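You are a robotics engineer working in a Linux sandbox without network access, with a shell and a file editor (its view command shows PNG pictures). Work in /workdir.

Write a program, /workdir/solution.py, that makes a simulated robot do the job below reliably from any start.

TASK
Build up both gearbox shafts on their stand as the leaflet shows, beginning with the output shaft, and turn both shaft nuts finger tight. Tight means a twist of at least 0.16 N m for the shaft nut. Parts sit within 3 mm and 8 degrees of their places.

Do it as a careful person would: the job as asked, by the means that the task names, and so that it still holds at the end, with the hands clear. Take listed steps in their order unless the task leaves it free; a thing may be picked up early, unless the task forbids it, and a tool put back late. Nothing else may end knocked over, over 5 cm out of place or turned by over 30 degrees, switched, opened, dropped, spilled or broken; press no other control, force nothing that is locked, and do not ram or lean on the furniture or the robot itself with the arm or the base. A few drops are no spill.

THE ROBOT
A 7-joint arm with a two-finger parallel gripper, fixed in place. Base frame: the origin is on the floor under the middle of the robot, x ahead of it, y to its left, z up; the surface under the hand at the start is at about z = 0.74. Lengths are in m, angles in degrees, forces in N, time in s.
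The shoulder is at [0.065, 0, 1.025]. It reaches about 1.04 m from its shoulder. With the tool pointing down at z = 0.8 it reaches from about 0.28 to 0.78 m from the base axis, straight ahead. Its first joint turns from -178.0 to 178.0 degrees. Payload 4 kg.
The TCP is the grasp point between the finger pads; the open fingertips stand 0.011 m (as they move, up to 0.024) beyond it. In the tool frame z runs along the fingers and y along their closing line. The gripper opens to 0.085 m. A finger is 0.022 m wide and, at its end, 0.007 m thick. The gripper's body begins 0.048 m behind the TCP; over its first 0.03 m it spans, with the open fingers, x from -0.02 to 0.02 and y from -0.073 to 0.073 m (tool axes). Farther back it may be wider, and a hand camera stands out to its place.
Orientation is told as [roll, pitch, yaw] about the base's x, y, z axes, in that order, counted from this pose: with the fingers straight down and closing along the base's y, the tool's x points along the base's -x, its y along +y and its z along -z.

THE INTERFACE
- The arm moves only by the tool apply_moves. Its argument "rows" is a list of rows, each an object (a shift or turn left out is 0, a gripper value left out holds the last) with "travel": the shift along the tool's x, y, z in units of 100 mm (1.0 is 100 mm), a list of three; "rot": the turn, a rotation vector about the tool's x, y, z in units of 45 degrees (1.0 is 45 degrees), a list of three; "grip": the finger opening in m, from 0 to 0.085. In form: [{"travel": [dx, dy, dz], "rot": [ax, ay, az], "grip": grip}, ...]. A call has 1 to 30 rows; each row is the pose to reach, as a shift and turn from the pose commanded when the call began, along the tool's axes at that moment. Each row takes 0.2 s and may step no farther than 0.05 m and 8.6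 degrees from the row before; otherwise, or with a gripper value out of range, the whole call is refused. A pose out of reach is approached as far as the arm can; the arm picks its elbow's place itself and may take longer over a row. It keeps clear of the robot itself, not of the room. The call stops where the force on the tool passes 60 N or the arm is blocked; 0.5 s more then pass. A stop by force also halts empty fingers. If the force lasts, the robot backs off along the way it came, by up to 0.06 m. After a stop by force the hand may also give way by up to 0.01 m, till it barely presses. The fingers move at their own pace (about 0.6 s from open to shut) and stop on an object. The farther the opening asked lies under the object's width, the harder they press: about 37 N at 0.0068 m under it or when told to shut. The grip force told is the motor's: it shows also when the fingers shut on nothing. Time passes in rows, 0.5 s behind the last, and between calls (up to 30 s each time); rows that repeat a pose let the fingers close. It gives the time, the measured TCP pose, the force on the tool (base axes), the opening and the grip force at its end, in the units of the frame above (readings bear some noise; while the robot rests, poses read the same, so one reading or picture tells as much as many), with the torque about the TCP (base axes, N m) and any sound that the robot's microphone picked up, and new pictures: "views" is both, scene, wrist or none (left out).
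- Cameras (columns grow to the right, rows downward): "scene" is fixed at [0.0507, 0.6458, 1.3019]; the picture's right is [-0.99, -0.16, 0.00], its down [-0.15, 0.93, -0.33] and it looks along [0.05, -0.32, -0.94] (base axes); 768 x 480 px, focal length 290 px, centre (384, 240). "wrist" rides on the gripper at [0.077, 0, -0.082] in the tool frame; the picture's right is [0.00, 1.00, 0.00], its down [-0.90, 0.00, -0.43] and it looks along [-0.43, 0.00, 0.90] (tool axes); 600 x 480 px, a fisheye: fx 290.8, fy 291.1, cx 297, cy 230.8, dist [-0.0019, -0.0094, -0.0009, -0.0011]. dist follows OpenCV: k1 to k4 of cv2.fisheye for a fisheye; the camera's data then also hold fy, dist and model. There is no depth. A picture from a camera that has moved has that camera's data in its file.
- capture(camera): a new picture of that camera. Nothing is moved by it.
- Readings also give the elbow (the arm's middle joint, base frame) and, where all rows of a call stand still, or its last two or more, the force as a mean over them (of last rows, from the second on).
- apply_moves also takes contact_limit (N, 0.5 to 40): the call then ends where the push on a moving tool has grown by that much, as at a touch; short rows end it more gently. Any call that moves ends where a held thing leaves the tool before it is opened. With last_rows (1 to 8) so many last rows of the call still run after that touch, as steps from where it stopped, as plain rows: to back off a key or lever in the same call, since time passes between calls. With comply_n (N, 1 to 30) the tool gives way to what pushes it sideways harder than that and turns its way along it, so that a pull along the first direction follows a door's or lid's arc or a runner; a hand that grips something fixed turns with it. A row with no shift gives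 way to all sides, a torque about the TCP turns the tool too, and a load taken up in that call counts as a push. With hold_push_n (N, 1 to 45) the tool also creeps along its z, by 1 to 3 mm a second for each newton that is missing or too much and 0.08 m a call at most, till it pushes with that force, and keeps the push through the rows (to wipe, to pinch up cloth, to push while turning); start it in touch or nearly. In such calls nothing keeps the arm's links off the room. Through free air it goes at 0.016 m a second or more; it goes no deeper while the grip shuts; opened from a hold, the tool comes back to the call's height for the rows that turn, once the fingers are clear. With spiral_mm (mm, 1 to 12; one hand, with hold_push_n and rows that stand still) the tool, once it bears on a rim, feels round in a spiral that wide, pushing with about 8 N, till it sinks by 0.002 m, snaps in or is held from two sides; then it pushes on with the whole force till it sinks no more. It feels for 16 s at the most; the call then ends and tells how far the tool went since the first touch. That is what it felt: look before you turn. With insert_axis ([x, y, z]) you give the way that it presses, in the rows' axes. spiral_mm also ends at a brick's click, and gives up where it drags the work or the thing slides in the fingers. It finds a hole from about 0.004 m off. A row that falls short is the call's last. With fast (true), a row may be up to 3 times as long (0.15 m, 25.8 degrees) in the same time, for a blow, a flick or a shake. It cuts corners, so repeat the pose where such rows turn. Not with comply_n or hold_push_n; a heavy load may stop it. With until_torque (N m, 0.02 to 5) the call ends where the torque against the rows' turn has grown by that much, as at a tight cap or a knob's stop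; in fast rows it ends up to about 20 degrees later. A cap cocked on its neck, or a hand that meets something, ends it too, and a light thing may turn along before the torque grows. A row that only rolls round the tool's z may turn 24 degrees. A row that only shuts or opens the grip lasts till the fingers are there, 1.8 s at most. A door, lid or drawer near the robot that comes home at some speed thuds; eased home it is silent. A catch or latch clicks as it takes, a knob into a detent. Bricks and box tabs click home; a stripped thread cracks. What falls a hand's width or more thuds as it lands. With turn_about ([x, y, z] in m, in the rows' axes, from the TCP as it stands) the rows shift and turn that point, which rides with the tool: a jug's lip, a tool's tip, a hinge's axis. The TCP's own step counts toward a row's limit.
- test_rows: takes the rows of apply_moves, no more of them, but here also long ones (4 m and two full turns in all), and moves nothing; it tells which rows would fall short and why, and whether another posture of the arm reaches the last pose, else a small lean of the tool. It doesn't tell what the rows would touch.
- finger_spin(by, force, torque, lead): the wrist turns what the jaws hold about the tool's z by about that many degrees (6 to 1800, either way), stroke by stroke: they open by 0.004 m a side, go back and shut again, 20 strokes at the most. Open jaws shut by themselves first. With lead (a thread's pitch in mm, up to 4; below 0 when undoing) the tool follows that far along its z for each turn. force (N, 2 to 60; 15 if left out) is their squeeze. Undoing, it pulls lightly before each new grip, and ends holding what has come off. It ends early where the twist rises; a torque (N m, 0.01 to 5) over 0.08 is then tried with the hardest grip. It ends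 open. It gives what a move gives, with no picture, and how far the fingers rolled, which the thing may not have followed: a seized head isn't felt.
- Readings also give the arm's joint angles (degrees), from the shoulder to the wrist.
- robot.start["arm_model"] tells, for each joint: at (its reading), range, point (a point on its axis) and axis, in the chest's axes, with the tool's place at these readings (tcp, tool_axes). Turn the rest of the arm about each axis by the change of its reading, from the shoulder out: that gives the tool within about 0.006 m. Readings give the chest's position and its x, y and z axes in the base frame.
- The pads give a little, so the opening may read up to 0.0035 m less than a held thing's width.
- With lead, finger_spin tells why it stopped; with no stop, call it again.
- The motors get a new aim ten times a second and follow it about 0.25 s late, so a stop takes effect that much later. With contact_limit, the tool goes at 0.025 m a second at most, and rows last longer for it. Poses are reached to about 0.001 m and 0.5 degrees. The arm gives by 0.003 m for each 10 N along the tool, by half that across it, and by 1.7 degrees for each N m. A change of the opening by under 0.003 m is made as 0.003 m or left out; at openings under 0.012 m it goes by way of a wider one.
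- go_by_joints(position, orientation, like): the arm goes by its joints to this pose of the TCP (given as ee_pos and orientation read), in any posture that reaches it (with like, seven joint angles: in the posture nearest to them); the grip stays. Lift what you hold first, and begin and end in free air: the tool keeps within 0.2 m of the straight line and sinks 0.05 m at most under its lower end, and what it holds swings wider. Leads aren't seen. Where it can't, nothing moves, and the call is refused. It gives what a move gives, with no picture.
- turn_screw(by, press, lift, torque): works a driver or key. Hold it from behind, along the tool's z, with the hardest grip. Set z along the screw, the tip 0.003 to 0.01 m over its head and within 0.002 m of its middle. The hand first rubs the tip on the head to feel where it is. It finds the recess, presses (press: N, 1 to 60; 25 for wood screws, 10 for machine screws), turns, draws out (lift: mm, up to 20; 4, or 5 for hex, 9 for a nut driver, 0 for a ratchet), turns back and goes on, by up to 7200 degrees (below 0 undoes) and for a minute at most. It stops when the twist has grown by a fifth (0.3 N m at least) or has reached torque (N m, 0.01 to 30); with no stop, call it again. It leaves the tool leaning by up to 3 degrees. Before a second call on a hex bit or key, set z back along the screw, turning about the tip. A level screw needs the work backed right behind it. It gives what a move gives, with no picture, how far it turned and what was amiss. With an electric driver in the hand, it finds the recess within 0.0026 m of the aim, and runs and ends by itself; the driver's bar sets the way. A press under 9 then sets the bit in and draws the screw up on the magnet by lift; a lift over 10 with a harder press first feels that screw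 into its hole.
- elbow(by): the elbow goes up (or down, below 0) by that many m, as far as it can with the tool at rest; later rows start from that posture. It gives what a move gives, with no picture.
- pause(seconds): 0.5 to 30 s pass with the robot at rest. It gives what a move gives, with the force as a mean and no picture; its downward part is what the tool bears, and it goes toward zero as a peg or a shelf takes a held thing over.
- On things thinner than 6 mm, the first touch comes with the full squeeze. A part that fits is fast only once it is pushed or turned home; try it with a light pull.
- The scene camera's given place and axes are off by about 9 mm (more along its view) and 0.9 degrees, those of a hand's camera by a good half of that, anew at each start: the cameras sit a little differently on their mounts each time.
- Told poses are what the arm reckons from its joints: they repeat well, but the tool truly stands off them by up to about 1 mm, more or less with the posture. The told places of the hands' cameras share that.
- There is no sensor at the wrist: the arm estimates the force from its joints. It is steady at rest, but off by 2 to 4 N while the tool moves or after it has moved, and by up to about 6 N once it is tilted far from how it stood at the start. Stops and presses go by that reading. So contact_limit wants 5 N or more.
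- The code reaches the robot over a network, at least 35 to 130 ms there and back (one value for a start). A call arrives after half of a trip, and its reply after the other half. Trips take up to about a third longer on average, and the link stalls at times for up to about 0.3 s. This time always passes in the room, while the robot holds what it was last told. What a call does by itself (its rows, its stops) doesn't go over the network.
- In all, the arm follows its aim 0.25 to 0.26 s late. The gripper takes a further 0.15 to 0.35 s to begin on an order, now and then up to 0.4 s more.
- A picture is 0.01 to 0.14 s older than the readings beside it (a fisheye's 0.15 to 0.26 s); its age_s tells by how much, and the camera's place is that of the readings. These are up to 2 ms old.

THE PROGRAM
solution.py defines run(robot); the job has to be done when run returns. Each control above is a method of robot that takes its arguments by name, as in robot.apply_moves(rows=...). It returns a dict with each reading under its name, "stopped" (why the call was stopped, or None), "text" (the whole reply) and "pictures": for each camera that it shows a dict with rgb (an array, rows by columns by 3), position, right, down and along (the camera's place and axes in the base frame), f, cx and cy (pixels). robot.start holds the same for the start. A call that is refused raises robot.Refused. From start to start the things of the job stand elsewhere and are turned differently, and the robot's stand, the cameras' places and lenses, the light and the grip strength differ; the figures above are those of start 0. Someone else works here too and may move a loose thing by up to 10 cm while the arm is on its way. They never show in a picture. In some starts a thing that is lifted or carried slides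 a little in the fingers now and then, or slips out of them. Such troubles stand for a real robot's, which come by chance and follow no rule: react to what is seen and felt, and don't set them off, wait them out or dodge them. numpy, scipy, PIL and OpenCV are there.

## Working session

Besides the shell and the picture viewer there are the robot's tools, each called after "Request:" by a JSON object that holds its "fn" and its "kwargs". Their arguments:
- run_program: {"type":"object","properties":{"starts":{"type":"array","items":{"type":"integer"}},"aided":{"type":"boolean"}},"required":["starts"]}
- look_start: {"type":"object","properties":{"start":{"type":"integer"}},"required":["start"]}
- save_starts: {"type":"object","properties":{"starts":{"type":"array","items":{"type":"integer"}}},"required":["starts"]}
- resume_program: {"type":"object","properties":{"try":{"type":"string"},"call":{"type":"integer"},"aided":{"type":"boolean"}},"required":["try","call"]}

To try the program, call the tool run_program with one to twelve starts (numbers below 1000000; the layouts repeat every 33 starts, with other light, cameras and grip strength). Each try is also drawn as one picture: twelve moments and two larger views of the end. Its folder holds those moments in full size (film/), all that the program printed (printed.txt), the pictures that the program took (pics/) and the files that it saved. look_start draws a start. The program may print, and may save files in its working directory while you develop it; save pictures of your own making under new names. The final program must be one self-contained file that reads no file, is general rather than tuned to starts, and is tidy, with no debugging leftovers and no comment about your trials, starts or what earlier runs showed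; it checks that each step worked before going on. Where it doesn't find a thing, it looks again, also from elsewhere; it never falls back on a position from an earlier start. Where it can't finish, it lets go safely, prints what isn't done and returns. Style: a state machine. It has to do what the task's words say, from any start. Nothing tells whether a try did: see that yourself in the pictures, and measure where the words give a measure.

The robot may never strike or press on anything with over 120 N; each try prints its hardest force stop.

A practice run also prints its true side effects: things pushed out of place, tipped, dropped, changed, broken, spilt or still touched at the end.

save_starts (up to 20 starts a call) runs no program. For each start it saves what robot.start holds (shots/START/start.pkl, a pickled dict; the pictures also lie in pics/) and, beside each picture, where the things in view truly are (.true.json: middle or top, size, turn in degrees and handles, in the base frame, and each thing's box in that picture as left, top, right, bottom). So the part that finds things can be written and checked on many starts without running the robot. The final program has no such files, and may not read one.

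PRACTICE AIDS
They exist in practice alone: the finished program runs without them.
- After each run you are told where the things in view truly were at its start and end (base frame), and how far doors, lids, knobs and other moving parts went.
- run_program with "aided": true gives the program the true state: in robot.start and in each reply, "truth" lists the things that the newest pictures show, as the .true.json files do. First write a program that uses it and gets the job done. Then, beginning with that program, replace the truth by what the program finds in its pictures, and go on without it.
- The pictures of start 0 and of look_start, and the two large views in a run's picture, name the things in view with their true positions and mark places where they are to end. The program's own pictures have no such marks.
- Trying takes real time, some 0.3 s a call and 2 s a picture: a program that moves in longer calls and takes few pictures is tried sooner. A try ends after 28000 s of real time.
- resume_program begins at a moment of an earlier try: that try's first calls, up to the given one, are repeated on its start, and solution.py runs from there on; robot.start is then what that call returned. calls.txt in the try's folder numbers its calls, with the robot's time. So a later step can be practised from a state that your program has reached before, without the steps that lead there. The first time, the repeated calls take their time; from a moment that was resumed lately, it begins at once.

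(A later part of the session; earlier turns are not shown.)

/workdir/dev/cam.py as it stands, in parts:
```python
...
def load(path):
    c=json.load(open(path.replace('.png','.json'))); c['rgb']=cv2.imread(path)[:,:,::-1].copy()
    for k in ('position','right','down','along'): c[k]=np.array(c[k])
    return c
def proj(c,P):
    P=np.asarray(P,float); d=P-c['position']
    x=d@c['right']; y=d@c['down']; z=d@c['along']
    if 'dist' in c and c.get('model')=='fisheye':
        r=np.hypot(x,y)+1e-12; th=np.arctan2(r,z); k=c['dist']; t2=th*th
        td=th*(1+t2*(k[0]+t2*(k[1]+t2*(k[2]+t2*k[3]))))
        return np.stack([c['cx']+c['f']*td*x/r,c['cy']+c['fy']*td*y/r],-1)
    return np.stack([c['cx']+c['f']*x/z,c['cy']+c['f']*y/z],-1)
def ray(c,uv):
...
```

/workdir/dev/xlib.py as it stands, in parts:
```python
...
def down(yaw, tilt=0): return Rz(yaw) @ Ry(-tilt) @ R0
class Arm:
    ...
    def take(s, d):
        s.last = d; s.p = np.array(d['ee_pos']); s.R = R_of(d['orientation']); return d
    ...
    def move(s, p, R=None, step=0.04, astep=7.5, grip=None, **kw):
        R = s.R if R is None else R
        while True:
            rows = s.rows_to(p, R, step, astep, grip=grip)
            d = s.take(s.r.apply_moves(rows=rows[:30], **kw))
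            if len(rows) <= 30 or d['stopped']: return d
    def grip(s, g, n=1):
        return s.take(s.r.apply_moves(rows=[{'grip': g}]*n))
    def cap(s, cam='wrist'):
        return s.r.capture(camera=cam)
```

View /workdir/pics/leaf.png

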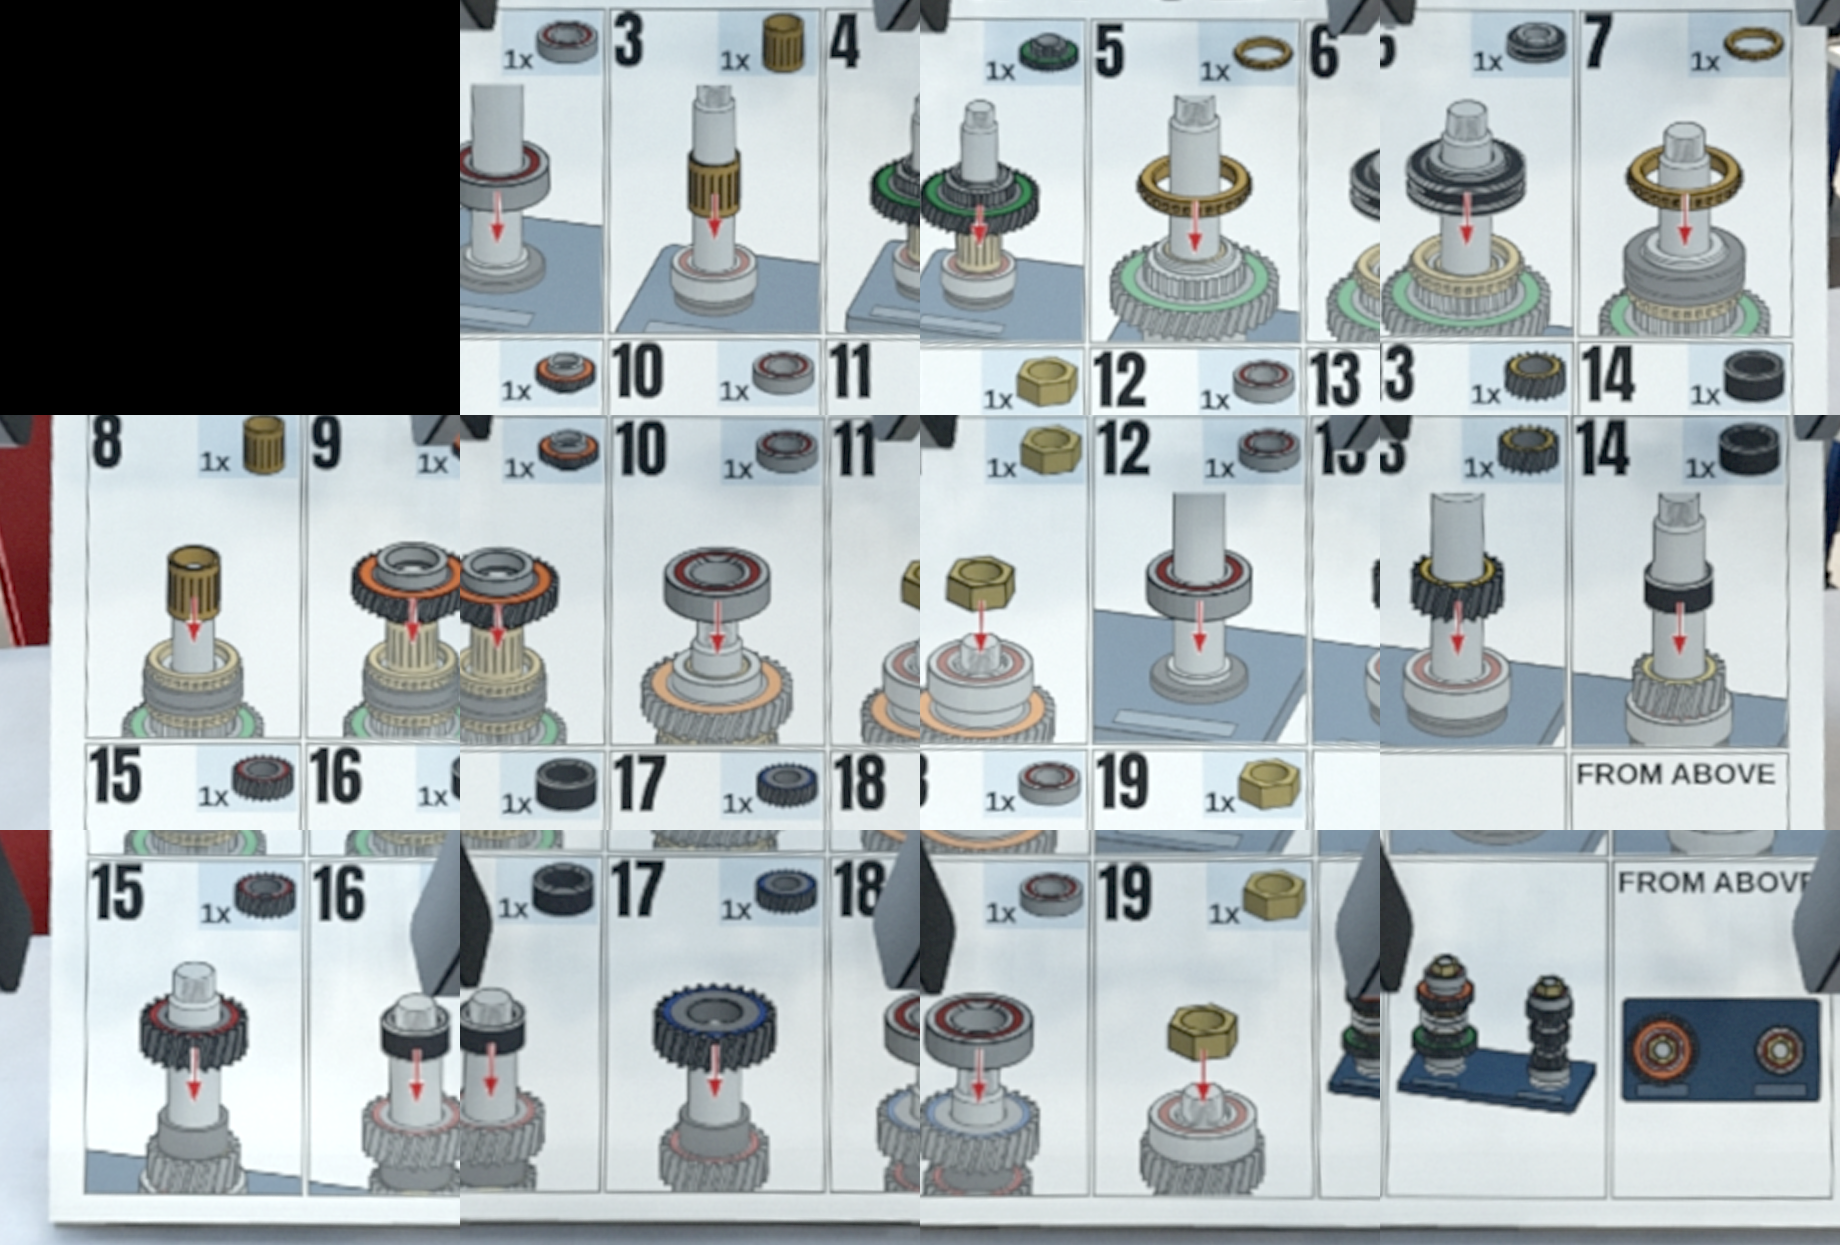

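View /workdir/pics/stand.png

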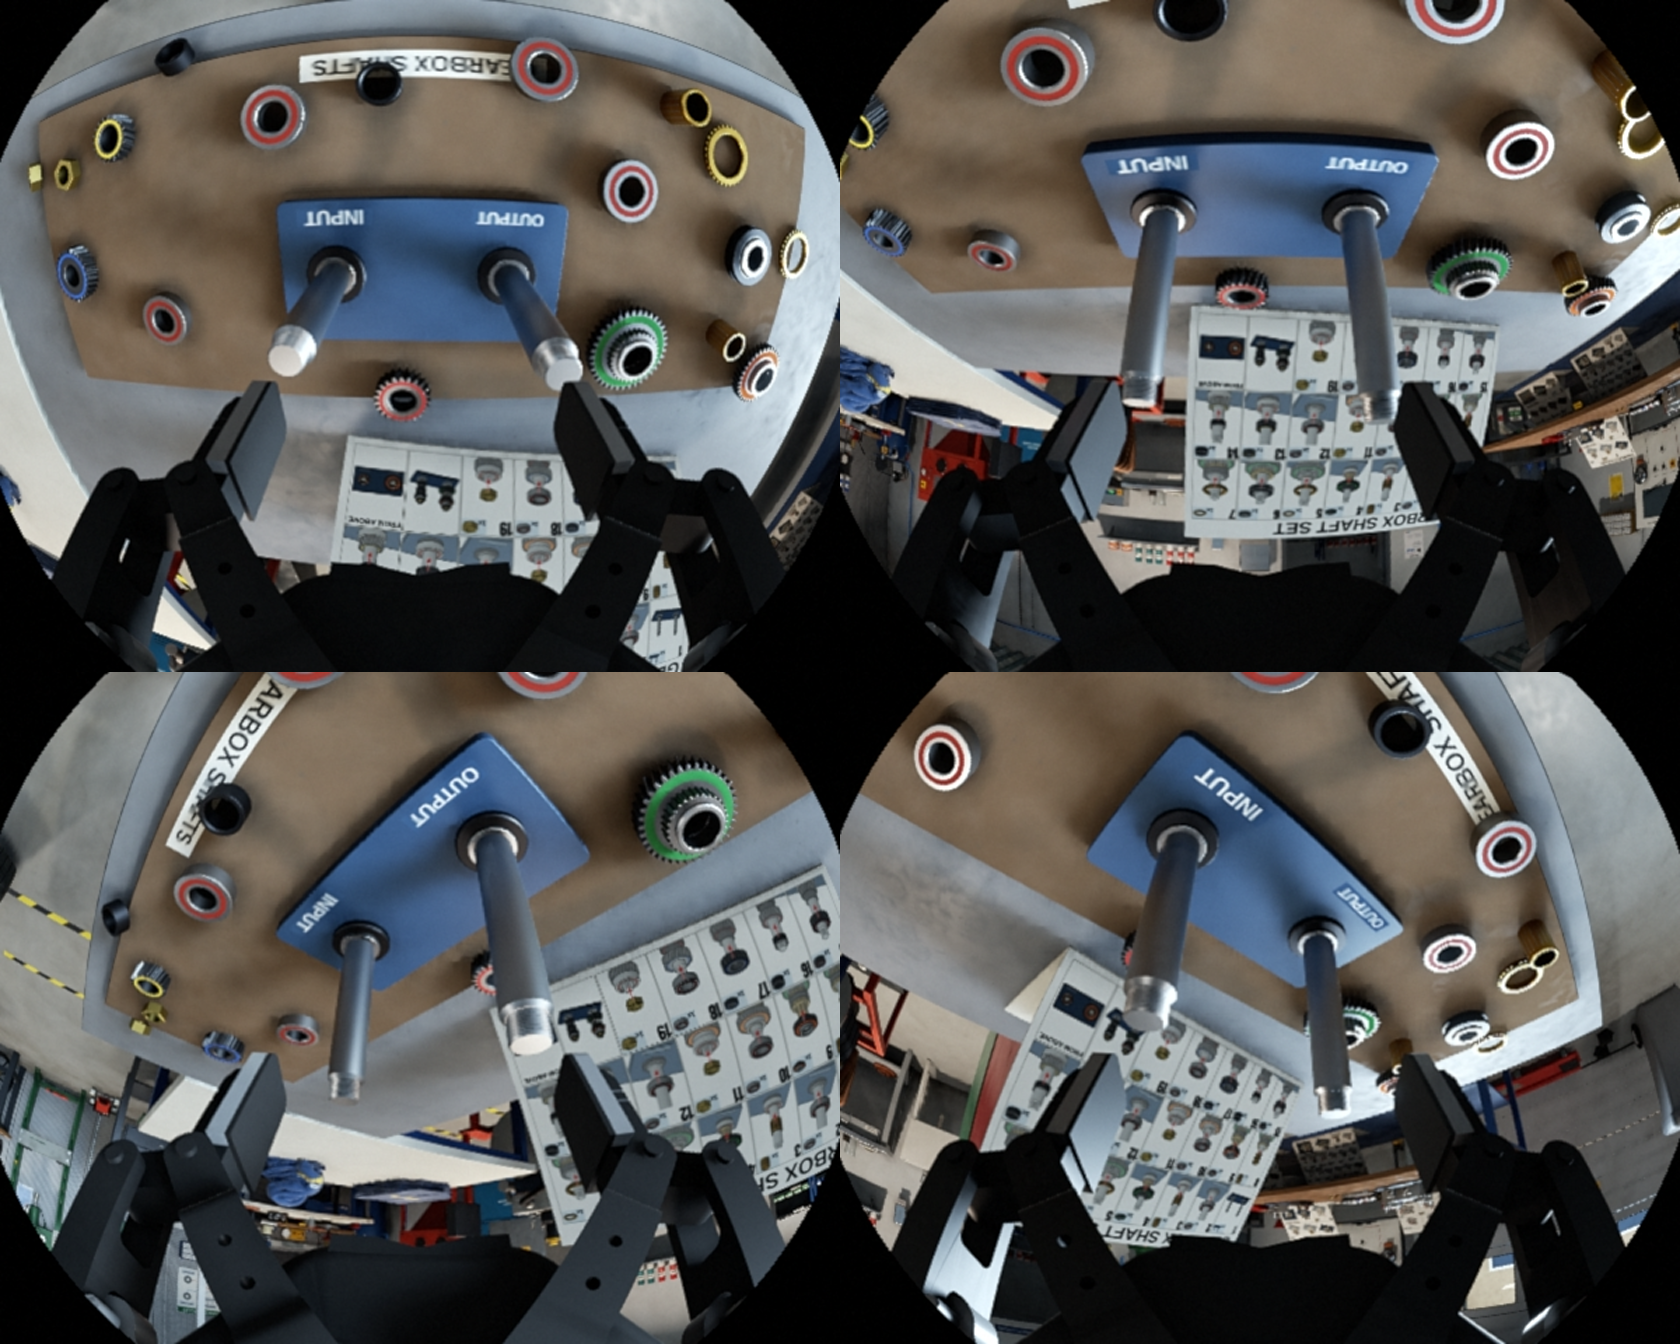

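```bash
cd /workdir; cat > dev/t1.py <<'E'
def look(a,target,yaw,tilt,dist,off=0):
    R=down(yaw,tilt); o=np.radians(25.5+off); al=R@np.array([-np.sin(o),0,np.cos(o)])
    camp=np.array(target)-al*dist
    p=camp-R@np.array([0.077,0,-0.082])
    if np.linalg.norm(p-a.p)>0.06 and a.p[2]<0.96:
        a.move([a.p[0],a.p[1],0.97]); a.move([p[0],p[1],max(p[2],0.97)],R)
    a.move(p,R)
    robot=a.r
    d=a.take(robot.apply_moves(rows=[{}],views='wrist'))
    print(np.round(p,4),d['ee_pos'],d['stopped'],[t for t in d['truth'] if 'nut' in t['name'] or 'stand' in t['name'] or 'board' in t['name']])
    return d
def run(robot):
    a = Arm(robot)
    for yaw in (46,-20,110,170):
        look(a,[0.379,0.413,0.85],yaw,0,0.24)
    look(a,[0.379,0.413,0.85],46,-25,0.24)
    look(a,[0.379,0.413,0.85],46,25,0.24)
    for P in [(0.204,0.476,0.76),(0.115,0.451,0.77),(0.287,0.596,0.77),(0.091,0.518,0.756),(0.122,0.615,0.764),(0.167,0.758,0.77),(0.483,0.118,0.76),(0.39,0.123,0.756),(0.634,0.149,0.76),(0.56,0.10,0.76)]:
        yaw=np.degrees(np.arctan2(P[1],P[0]))
        if P[0]==0.287: yaw=0+110
        look(a,P,yaw,0,0.15,-20)
        look(a,P,yaw,20,0.155,0)
E
cat dev/xlib.py dev/t1.py > solution.py
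```

```text
(no output)
```

Request:
{"fn": "run_program", "kwargs": {"starts": [0], "aided": true}}

```text
start 0: the program ran to its end; ended at 125 s after 82 calls; force stops 0; side effects: none; picture: runs/006_start0/film.png
truly, at the start (base frame, m): ball bearing middle [0.198, 0.357, 0.759], turned -15.0 degrees; needle bush middle [0.115, 0.451, 0.77], turned 41.0 degrees; green ringed gear middle [0.287, 0.596, 0.77], turned -44.0 degrees; baulk ring middle [0.05, 0.674, 0.756], turned 73.0 degrees; synchro hub middle [0.122, 0.615, 0.764], turned 20.0 degrees; baulk ring middle [0.091, 0.518, 0.756], turned -58.0 degrees; needle bush middle [0.191, 0.673, 0.77], turned -49.0 degrees; orange ringed gear middle [0.167, 0.758, 0.77], turned -149.0 degrees; ball bearing middle [0.204, 0.476, 0.759], turned -27.0 degrees; ball bearing middle [0.371, 0.241, 0.759], turned 41.0 degrees; yellow ringed pinion middle [0.483, 0.118, 0.761], turned -41.0 degrees; spacer sleeve middle [0.39, 0.123, 0.756], turned 87.0 degrees; red ringed pinion middle [0.473, 0.486, 0.761], turned 154.0 degrees; spacer sleeve middle [0.298, 0.284, 0.76], turned 99.0 degrees; blue ringed pinion middle [0.634, 0.149, 0.761], turned -155.0 degrees; ball bearing middle [0.586, 0.271, 0.759], turned 72.0 degrees
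truly, at the end (base frame, m): ball bearing middle [0.198, 0.357, 0.759], turned -15.0 degrees; needle bush middle [0.115, 0.451, 0.77], turned 41.0 degrees; green ringed gear middle [0.287, 0.596, 0.77], turned -44.0 degrees; baulk ring middle [0.05, 0.674, 0.756], turned 73.0 degrees; synchro hub middle [0.122, 0.615, 0.764], turned 20.0 degrees; baulk ring middle [0.091, 0.518, 0.756], turned -58.0 degrees; needle bush middle [0.191, 0.673, 0.77], turned -49.0 degrees; orange ringed gear middle [0.167, 0.758, 0.77], turned -149.0 degrees; ball bearing middle [0.204, 0.476, 0.759], turned -27.0 degrees; ball bearing middle [0.371, 0.241, 0.759], turned 41.0 degrees; yellow ringed pinion middle [0.483, 0.118, 0.761], turned -41.0 degrees; spacer sleeve middle [0.39, 0.123, 0.756], turned 87.0 degrees; red ringed pinion middle [0.473, 0.486, 0.761], turned 154.0 degrees; spacer sleeve middle [0.298, 0.284, 0.76], turned 99.0 degrees; blue ringed pinion middle [0.634, 0.149, 0.761], turned -155.0 degrees; ball bearing middle [0.586, 0.271, 0.759], turned 72.0 degrees
[0.3607 0.3941 0.9846] [0.3606, 0.3935, 0.9846] None []
[0.3543 0.422  0.9846] [0.3541, 0.4227, 0.9848] None []
[0.388  0.3883 0.9846] [0.385, 0.3913, 0.9842] None []
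[0.4049 0.4084 0.9846] [0.3838, 0.3915, 0.9841] None []
[0.4019 0.4368 0.9831] [0.4004, 0.4321, 0.983] None []
[0.3229 0.3549 0.9609] [0.3226, 0.355, 0.9611] None []
[0.2287 0.5336 0.8273] [0.2285, 0.533, 0.8283] None []
[0.2    0.4667 0.8179] [0.2001, 0.4665, 0.8173] None []
[0.1305 0.5117 0.8373] [0.1304, 0.5116, 0.8377] None []
[0.1125 0.4412 0.8279] [0.1116, 0.4416, 0.8282] None []
[0.2656 0.6548 0.8373] [0.2324, 0.6078, 0.9646] None []
[0.2905 0.5865 0.8279] [0.2657, 0.5948, 0.8884] None []
[0.1018 0.5797 0.8233] [0.1005, 0.5792, 0.8246] None []
[0.0892 0.508  0.8139] [0.0906, 0.5089, 0.8143] None []
[0.1342 0.6764 0.8313] [0.1345, 0.676, 0.8307] None []
[0.12   0.605  0.8219] [0.1194, 0.6054, 0.8216] None []
[0.1805 0.8192 0.8373] [0.1551, 0.73, 0.9671] None []
[0.1648 0.7481 0.8279] [0.1645, 0.7471, 0.8276] None []
[0.5438 0.1329 0.8273] [0.5456, 0.1321, 0.8275] None []
[0.4731 0.1156 0.8179] [0.4719, 0.1164, 0.8181] None []
[0.4497 0.1418 0.8233] [0.4501, 0.1413, 0.8244] None []
[0.3803 0.1199 0.8139] [0.3795, 0.1198, 0.8142] None []
[0.695  0.1633 0.8273] [0.696, 0.1631, 0.8277] None []
[0.6241 0.1467 0.8179] [0.6229, 0.1472, 0.818] None []
[0.6216 0.111  0.8273] [0.622, 0.1112, 0.8273] None []
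[0.55   0.0982 0.8179] [0.549, 0.0981, 0.8169] None []
```

```bash
cd /workdir; python3 - <<'E'
import sys,glob; sys.path.insert(0,'/workdir/dev')
from cam import *
fs=sorted(glob.glob('/workdir/runs/006_start0/pics/*_wrist.png'))[1:]
print([f[-13:-10] for f in fs])
C=[load(f) for f in fs]
Ps=[(0.204,0.476,0.76),(0.115,0.451,0.77),(0.287,0.596,0.77),(0.091,0.518,0.756),(0.122,0.615,0.764),(0.167,0.758,0.77),(0.483,0.118,0.76),(0.39,0.123,0.756),(0.634,0.149,0.76),(0.56,0.10,0.76)]
ims=[]
for i,c in enumerate(C[6:]):
    u,v=proj(c,Ps[i//2]); h=80 if i//2 in(2,5,9) else 64
    im=cv2.getRectSubPix(c['rgb'],(2*h,2*h),(float(u),float(v)))
    ims.append(cv2.resize(im,(380,380),interpolation=cv2.INTER_CUBIC))
A=ims[0::2];B=ims[1::2]
cv2.imwrite('/workdir/pics/parts.png',np.vstack([np.hstack(A[:5]),np.hstack(B[:5]),np.hstack(A[5:]),np.hstack(B[5:])])[:,:,::-1])
E
```

```text
['002', '005', '008', '010', '013', '015', '018', '023', '028', '033', '038', '040', '045', '050', '056', '061', '066', '068', '074', '079', '082', '086', '091', '096', '099', '103']
```

View /workdir/pics/parts.png

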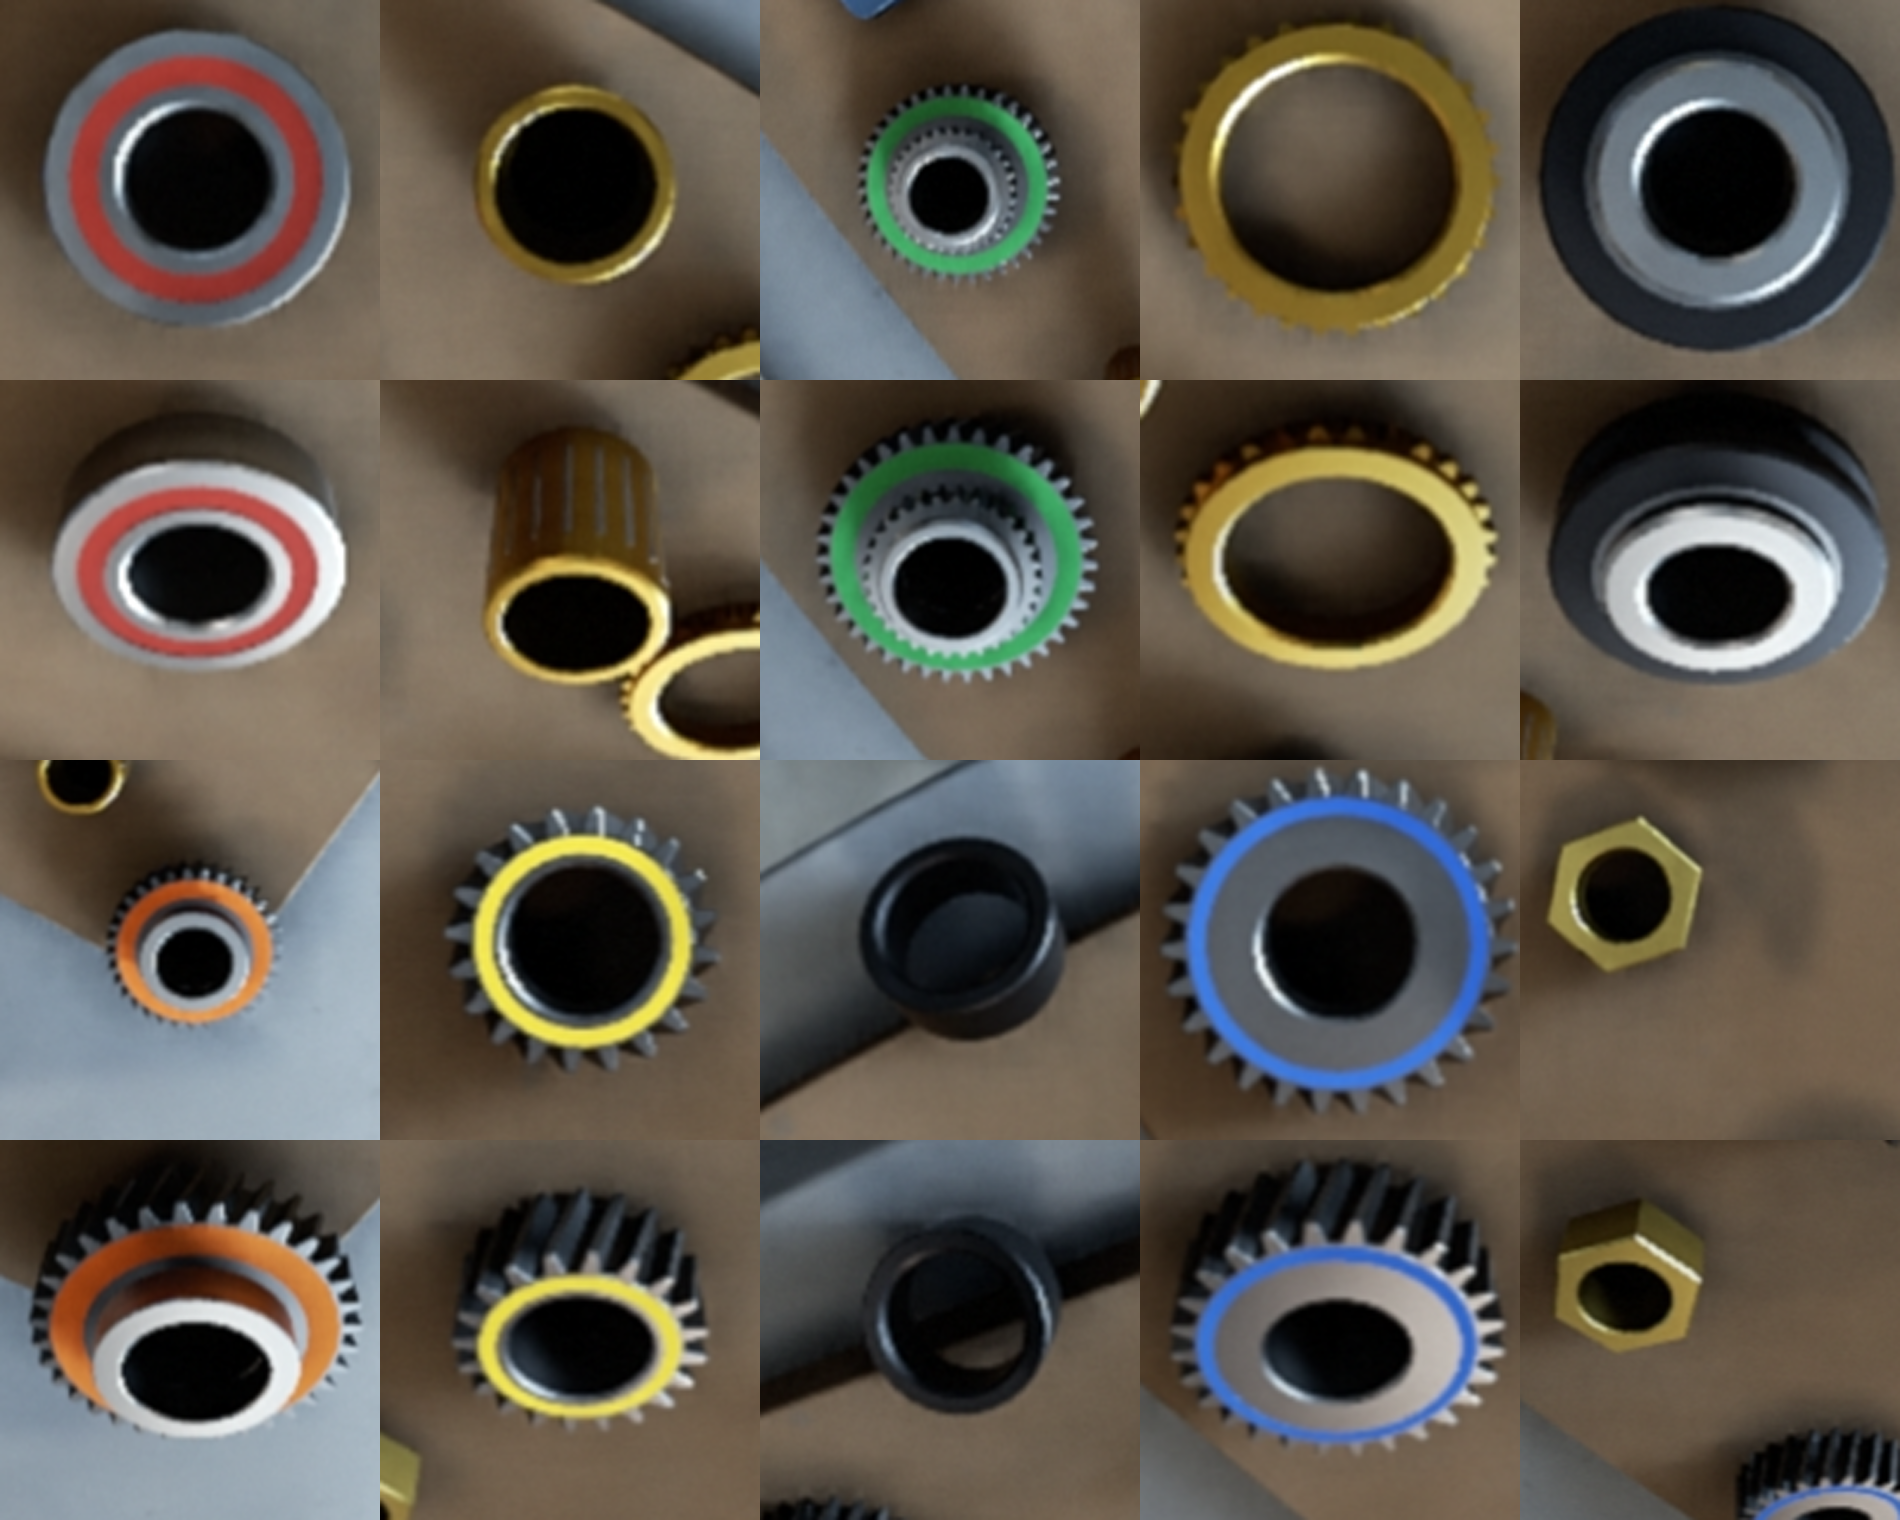

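```bash
cd /workdir; cat > dev/ba.py <<'E'
import sys,glob; sys.path.insert(0,'/workdir/dev')
from cam import *
from scipy.spatial.transform import Rotation as Rot
from scipy.optimize import least_squares
def fix(c,h):
    c=dict(c); M=np.stack([c['right'],c['down'],c['along']],1)
    U,_,Vt=np.linalg.svd(M); M=U@Vt
    c['position']=c['position']+M@h[:3]; M=M@Rot.from_rotvec(h[3:6]).as_matrix()
    c['right'],c['down'],c['along']=M.T; return c
def calib(C,z=0.756,verbose=True):
    sift=cv2.SIFT_create(contrastThreshold=0.02); F=[]
    for c in C:
        h=c['position'][2]-z; res=h/400
        d=c['along']; ctr=c['position']+d*h/max(-d[2],0.8)
        g=(np.arange(900)-450)*res; X,Y=np.meshgrid(ctr[0]+g,ctr[1]-g)
        uv=proj(c,np.stack([X,Y,X*0+z],-1)).astype(np.float32)
        im=cv2.remap(cv2.cvtColor(c['rgb'],cv2.COLOR_RGB2GRAY),uv[...,0],uv[...,1],cv2.INTER_CUBIC)
        m=((uv[...,1]<330)&(uv[...,1]>8)&(np.hypot(uv[...,0]-c['cx'],uv[...,1]-c['cy'])<280)).astype(np.uint8)
        k,de=sift.detectAndCompute(im,m)
        pt=np.array([p.pt for p in k])-0.25; P=np.stack([ctr[0]+(pt[:,0]-450)*res,ctr[1]-(pt[:,1]-450)*res,pt[:,0]*0+z],1)
        F.append((P,proj(c,P),de))
    M=[]
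    for i in range(len(C)):
        for j in range(i):
            for m,n in cv2.BFMatcher().knnMatch(F[i][2],F[j][2],k=2):
                if m.distance<0.7*n.distance and np.linalg.norm(F[i][0][m.queryIdx]-F[j][0][m.trainIdx])<0.03:
                    M.append((i,j,*F[i][1][m.queryIdx],*F[j][1][m.trainIdx]))
    M=np.array(M); I=M[:,0].astype(int);J=M[:,1].astype(int)
    def res(h):
        D=[fix(c,h) for c in C]; a=np.zeros((len(M),3));b=a.copy()
        for k,c in enumerate(D):
            a[I==k]=ray(c,M[I==k,2:4]); b[J==k]=ray(c,M[J==k,4:6])
        O=np.array([c['position'] for c in D]); n=np.cross(a,b); n/=np.linalg.norm(n,axis=1,keepdims=True)
        return ((O[I]-O[J])*n).sum(1)*1000
    h=np.zeros(6)
    for s in (3,1,0.4):
        r=least_squares(res,h,loss='cauchy',f_scale=s,x_scale=[.001]*3+[.005]*3); h=r.x
    if verbose: print(len(M),np.median(abs(res(h*0))),np.median(abs(res(h))),h[:3]*1000,np.degrees(h[3:]))
    return h
if __name__=='__main__':
    fs=sorted(glob.glob('/workdir/runs/006_start0/pics/*_wrist.png'))
    C=[load(f) for f in fs]
    calib(C[1:7]); calib(C[7:]); h=calib(C); np.save('/workdir/dev/h0.npy',h)
E
python3 dev/ba.py; cat runs/006_start0/pics/002_wrist.json
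```

```text
1826 1.4661551540012185 0.18949590537132385 [ -0.38775416   4.23226048 -10.43917169] [ 0.31810897 -0.4694705  -0.14153665]
564 1.530259714940255 1.4022768361869113 [-0.73694763  3.82035222 -2.09885475] [ 0.24602609 -0.57144494  0.05712844]
2987 1.8958337182315685 0.3010319487579561 [-0.32305903  4.62179695 -2.18030138] [ 0.41285559 -0.47850635 -0.07031864]
{"position": [0.3071, 0.339, 1.0672], "right": [-0.7192, 0.6949, -0.0003], "down": [0.6273, 0.6492, 0.4303], "along": [0.2992, 0.3092, -0.9028], "f": 290.8, "cx": 297.0, "cy": 230.8, "fy": 291.1, "dist": [-0.0019, -0.0094, -0.0009, -0.0011], "model": "fisheye", "age_s": 0.205}
```

```bash
cd /workdir; cat > dev/meas.py <<'E'
import sys,glob; sys.path.insert(0,'/workdir/dev')
from ba import *
h=np.load('/workdir/dev/h0.npy')
fs=sorted(glob.glob('/workdir/runs/006_start0/pics/*_wrist.png'))[1:]
C=[fix(load(f),h) for f in fs]
fs5=sorted(glob.glob('/workdir/runs/005_start0/pics/*_wrist.png'))[-4:]
C5=[fix(load(f),h) for f in fs5]
def ortho(c,o,ex,ey,half,res=0.0002):
    gx=np.arange(-half[0],half[0],res);gy=np.arange(half[1],-half[1],-res);X,Y=np.meshgrid(gx,gy)
    uv=proj(c,np.array(o)+X[...,None]*ex+Y[...,None]*ey).astype(np.float32)
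    return cv2.remap(c['rgb'],uv[...,0],uv[...,1],cv2.INTER_CUBIC)
ex=np.array([np.cos(np.radians(-44)),np.sin(np.radians(-44)),0]);ey=np.array([-ex[1],ex[0],0]);ez=np.array([0,0,1.])
if __name__=='__main__':
    def o(i,u,v): return C5[i],((u-840*(i%2)+.5)/1.4-.5,(v-672*(i//2)+.5)/1.4-.5)
    print('out tip',tri([o(0,563,372),o(2,531,1044),o(3,1333,1112)]))
    print('in tip',tri([o(0,287,359),o(2,343,1099),o(3,1148,1021)]))
    a=ortho(C5[0],[0.379,0.413,0.762],ex,ey,(0.13,0.07),0.00025)
    b=ortho(C5[1],[0.379,0.413,0.835],ex,ez,(0.13,0.095),0.00025)
    im=np.vstack([a,b]).copy()
    for k in range(0,im.shape[1],40): cv2.line(im,(k,0),(k,8),(255,255,0)); cv2.line(im,(k,556),(k,564),(255,255,0))
    for k in range(0,760,40): cv2.putText(im,'%d'%(930-k/4),(0,560+k+4),0,0.4,(255,255,0)); cv2.line(im,(30,560+k),(1040,560+k),(255,255,0)) if k%80==0 else None
    cv2.imwrite('/workdir/pics/m.png',im[:,:,::-1])
E
python3 dev/meas.py
```

```text
out tip [0.33057346 0.45932744 0.91277326]
in tip [0.42522592 0.36511539 0.90288761]
```

View /workdir/pics/m.png

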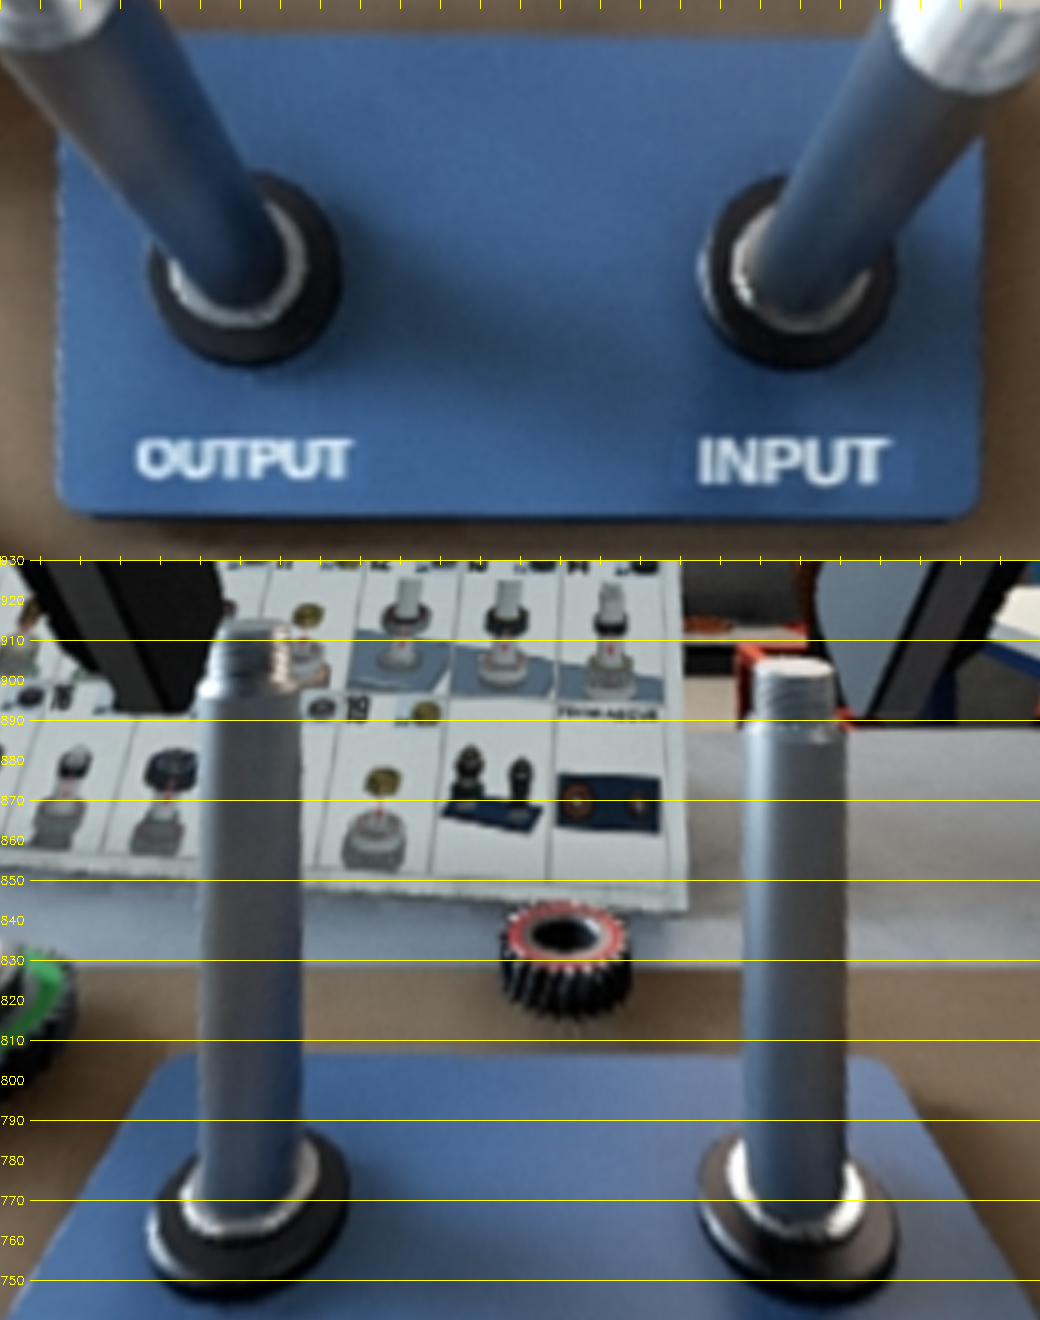

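```bash
cd /workdir; python3 - <<'E'
import sys; sys.path.insert(0,'/workdir/dev')
from meas import *
P=(0.56,0.10,0.76); obs=[]
for c,(u,v) in zip(C[-2:],[(104,135),(104,157)]):
    c0=load(fs[-2:][len(obs)]); uv=proj(c0,P)+(np.array([u,v])-189.5)*160/380; obs.append((c,uv))
print(tri(obs))
c=C[-2]; p=tri(obs)
im=ortho(c,p,np.array([1.,0,0]),np.array([0,1.,0]),(0.06,0.06))
cv2.imwrite('/workdir/pics/m.png',im[:,:,::-1])
E
```

```text
[0.55361961 0.07888353 0.76510972]
```

View /workdir/pics/m.png

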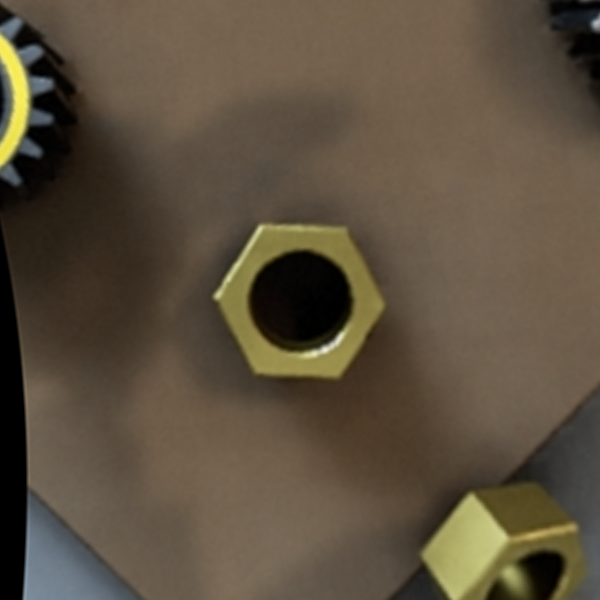

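```bash
cd /workdir; cat > dev/t1.py <<'E'
def ext(w): return 0.011+np.sqrt(0.0571**2-(0.0376-(0.085-w)/2)**2)-0.043
def show(tag,d):
    print(tag,d['time_s'],d['ee_pos'],d['orientation'],'F',d['contact_force'],'w',d['grip_width'],d['grip_force'],'j7',d['joint angles'][6],d['stopped'],[l for l in d['text'].split('\n') if l.split(':')[0] not in ('time_s','ee_pos','orientation','contact_force','moment','grip_width','grip_force','joint angles','elbow','chest position','chest axes',"joints allow a turn about the tool's z of")])
def run(robot):
    a = Arm(robot)
    S=np.array([0.3304,0.4597]); top=0.912
    # name, xy, grip width, tip height over foot, yaw
    seq=[('bearing',(0.198,0.357),0.052,0.003,-40),('bush',(0.115,0.451),0.032,0.018,-40),('green',(0.287,0.596),0.042,0.027,-40),
     ('baulk',(0.091,0.518),0.056,0.0015,-40),('hub',(0.122,0.615),0.06,0.006,-40),('baulk',(0.05,0.674),0.056,0.0015,-40),('bush',(0.191,0.673),0.032,0.018,-40),
     ('orange',(0.167,0.758),0.044,0.027,-40),('bearing',(0.204,0.476),0.052,0.003,-40)]
    for name,xy,w,th,yaw in seq:
        R=down(yaw)
        a.move([*xy,0.97],R,grip=min(0.085,w+0.02)); 
        z=0.752+th+ext(w)
        a.move([*xy,z+0.04],R); a.move([*xy,z+0.04],R)
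        show('down',a.move([*xy,z],R,step=0.01,contact_limit=10))
        show('grip',a.grip(w-0.008,2))
        hang=a.p[2]-0.752
        a.move([*xy,top+hang+0.03],R); 
        a.move([*S,top+hang+0.03],R); a.move([*S,top+hang+0.004],R)
        show('over',a.move([*S,top+hang+0.004],R,views='wrist'))
        show('ins',a.move([*S,top-0.046],R,step=0.005,contact_limit=8,views='wrist'))
        show('rel',a.grip(min(0.085,w+0.012),3))
        d=a.move([*S,0.97],R,views='both'); show('up',d)
        print([t for t in d['truth'] if np.hypot(*(np.array(t['centre'][:2])-S))<0.03])
    xy=(0.5536,0.0789); R=down(-3-60); w=0.030
    a.move([*xy,0.97],R,grip=0.05); z=0.752+0.003+ext(w); a.move([*xy,z+0.03],R);a.move([*xy,z+0.03],R)
    show('down',a.move([*xy,z],R,step=0.01,contact_limit=10))
    show('grip',a.grip(w-0.008,2)); hang=a.p[2]-0.752
    a.move([*xy,top+hang+0.03],R); a.move([*S,top+hang+0.03],R); a.move([*S,top+hang+0.004],R)
    show('over',a.move([*S,top+hang+0.004],R,views='wrist'))
    show('ins',a.move([*S,top+hang-0.014],R,step=0.002,contact_limit=8,views='wrist'))
    for i in range(3):
        show('spin',a.take(robot.finger_spin(by=720,lead=1.5,torque=0.25)))
        d=a.cap('wrist')
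    d=a.move([*S,0.98],views='both'); show('up',d)
E
cat dev/xlib.py dev/t1.py > solution.py
```

```text
(no output)
```

Request:
{"fn": "run_program", "kwargs": {"starts": [0], "aided": true}}

```text
start 0: the program ran to its end; ended at 353 s after 126 calls; force stops 0; side effects: none; picture: runs/007_start0/film.png
truly, at the start (base frame, m): ball bearing middle [0.198, 0.357, 0.759], turned -15.0 degrees; needle bush middle [0.115, 0.451, 0.77], turned 41.0 degrees; green ringed gear middle [0.287, 0.596, 0.77], turned -44.0 degrees; baulk ring middle [0.05, 0.674, 0.756], turned 73.0 degrees; synchro hub middle [0.122, 0.615, 0.764], turned 20.0 degrees; baulk ring middle [0.091, 0.518, 0.756], turned -58.0 degrees; needle bush middle [0.191, 0.673, 0.77], turned -49.0 degrees; orange ringed gear middle [0.167, 0.758, 0.77], turned -149.0 degrees; ball bearing middle [0.204, 0.476, 0.759], turned -27.0 degrees; ball bearing middle [0.371, 0.241, 0.759], turned 41.0 degrees; yellow ringed pinion middle [0.483, 0.118, 0.761], turned -41.0 degrees; spacer sleeve middle [0.39, 0.123, 0.756], turned 87.0 degrees; red ringed pinion middle [0.473, 0.486, 0.761], turned 154.0 degrees; spacer sleeve middle [0.298, 0.284, 0.76], turned 99.0 degrees; blue ringed pinion middle [0.634, 0.149, 0.761], turned -155.0 degrees; ball bearing middle [0.586, 0.271, 0.759], turned 72.0 degrees
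truly, at the end (base frame, m): green ringed gear middle [0.33, 0.46, 0.807], turned -46.0 degrees; baulk ring middle [0.329, 0.46, 0.85], turned 72.0 degrees; synchro hub middle [0.33, 0.46, 0.837], turned 20.0 degrees; baulk ring middle [0.33, 0.46, 0.824], turned -52.0 degrees; needle bush middle [0.33, 0.46, 0.867], turned -49.0 degrees; orange ringed gear middle [0.167, 0.758, 0.77], turned -149.0 degrees; ball bearing middle [0.33, 0.46, 0.893], turned -26.0 degrees; ball bearing middle [0.371, 0.241, 0.759], turned 41.0 degrees; yellow ringed pinion middle [0.483, 0.118, 0.761], turned -41.0 degrees; spacer sleeve middle [0.389, 0.123, 0.756], turned 87.0 degrees; red ringed pinion middle [0.473, 0.486, 0.761], turned 154.0 degrees; spacer sleeve middle [0.298, 0.284, 0.76], turned 99.0 degrees; blue ringed pinion middle [0.634, 0.149, 0.761], turned -155.0 degrees; ball bearing middle [0.586, 0.271, 0.759], turned 72.0 degrees; shaft nut middle [0.597, 0.021, 0.754], turned 145.0 degrees; shaft nut middle [0.33, 0.46, 0.908], turned -93.0 degrees
 F [-1.1, 1.3, -0.4] w 0.0637 0.0 j7 91.0 None []
[{'name': 'green ringed gear', 'centre': [0.33, 0.46, 0.807], 'size': [0.084, 0.084, 0.036], 'yaw': -46.0, 'tilt': 0, 'foot_top_z': [0.789, 0.825]}, {'name': 'baulk ring', 'centre': [0.329, 0.46, 0.85], 'size': [0.057, 0.057, 0.009], 'yaw': 72.0, 'tilt': 0, 'foot_top_z': [0.845, 0.854]}, {'name': 'synchro hub', 'centre': [0.33, 0.46, 0.837], 'size': [0.06, 0.06, 0.024], 'yaw': 20.0, 'tilt': 0, 'foot_top_z': [0.825, 0.849]}, {'name': 'baulk ring', 'centre': [0.33, 0.46, 0.824], 'size': [0.057, 0.057, 0.009], 'yaw': -52.0, 'tilt': 0, 'foot_top_z': [0.82, 0.829]}, {'name': 'needle bush', 'centre': [0.33, 0.46, 0.867], 'size': [0.032, 0.032, 0.036], 'yaw': -49.0, 'tilt': 0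, 'foot_top_z': [0.849, 0.886]}, {'name': 'ball bearing', 'centre': [0.33, 0.46, 0.893], 'size': [0.052, 0.052, 0.015], 'yaw': -26.0, 'tilt': 0, 'foot_top_z': [0.886, 0.901]}]
down 209.6 [0.5539, 0.0783, 0.7793] [0.1, 0.1, -63.3] F [-0.7, 0.9, 1.2] w 0.0496 0.1 j7 130.5 None []
grip 211.5 [0.554, 0.0784, 0.7791] [0.1, 0.1, -63.3] F [-0.7, 0.8, 1.2] w 0.0301 36.3 j7 130.6 None ['mean force: [-0.68, 0.85, 1.19]']
over 217.9 [0.3314, 0.4591, 0.9428] [0.0, 0.1, -63.4] F [-1.3, -0.2, 0.4] w 0.0301 36.4 j7 71.2 None []
ins 220.2 [0.3305, 0.4597, 0.9342] [-0.1, 0.0, -62.9] F [-1.1, 0.6, 1.9] w 0.0301 36.4 j7 71.6 stopped in row 8: the force on the tool changed by as much as was asked; the commanded pose now lies on the row's line, as far along as the tool got ["stopped in row 8: the force on the tool changed by as much as was asked; the commanded pose now lies on the row's line, as far along as the tool got"]
spin 270.6 [0.3308, 0.4601, 0.931] [0.7, 0.6, 116.9] F [-1.8, 0.0, 0.4] w 0.0451 0.0 j7 -108.2 None ['mean force: [-1.83, -0.21, 0.14]', 'fingers rolled: 720.0', 'strokes: 5']
spin 339.7 [0.3305, 0.4606, 0.9291] [1.0, -1.2, -179.3] F [-0.4, 0.6, -0.3] w 0.0451 0.1 j7 -56.3 the twist at the wrist rose to the torque asked for ['mean force: [-0.41, 0.58, -0.32]', 'fingers rolled: 685.0', 'strokes: 6', 'stopped: the twist at the wrist rose to the torque asked for']
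spin 351.7 [0.3302, 0.4605, 0.9291] [0.7, -1.2, 177.1] F [-1.6, 0.0, -0.6] w 0.0454 0.2 j7 -59.3 the twist at the wrist rose to the torque asked for ['mean force: [-1.69, -0.08, -0.64]', 'fingers rolled: 2.0', 'strokes: 2', 'stopped: the twist at the wrist rose to the torque asked for']
up 352.8 [0.3303, 0.4597, 0.9797] [0.7, -1.2, 177.1] F [-0.3, 0.7, -1.1] w 0.0451 0.1 j7 -59.7 None []
```

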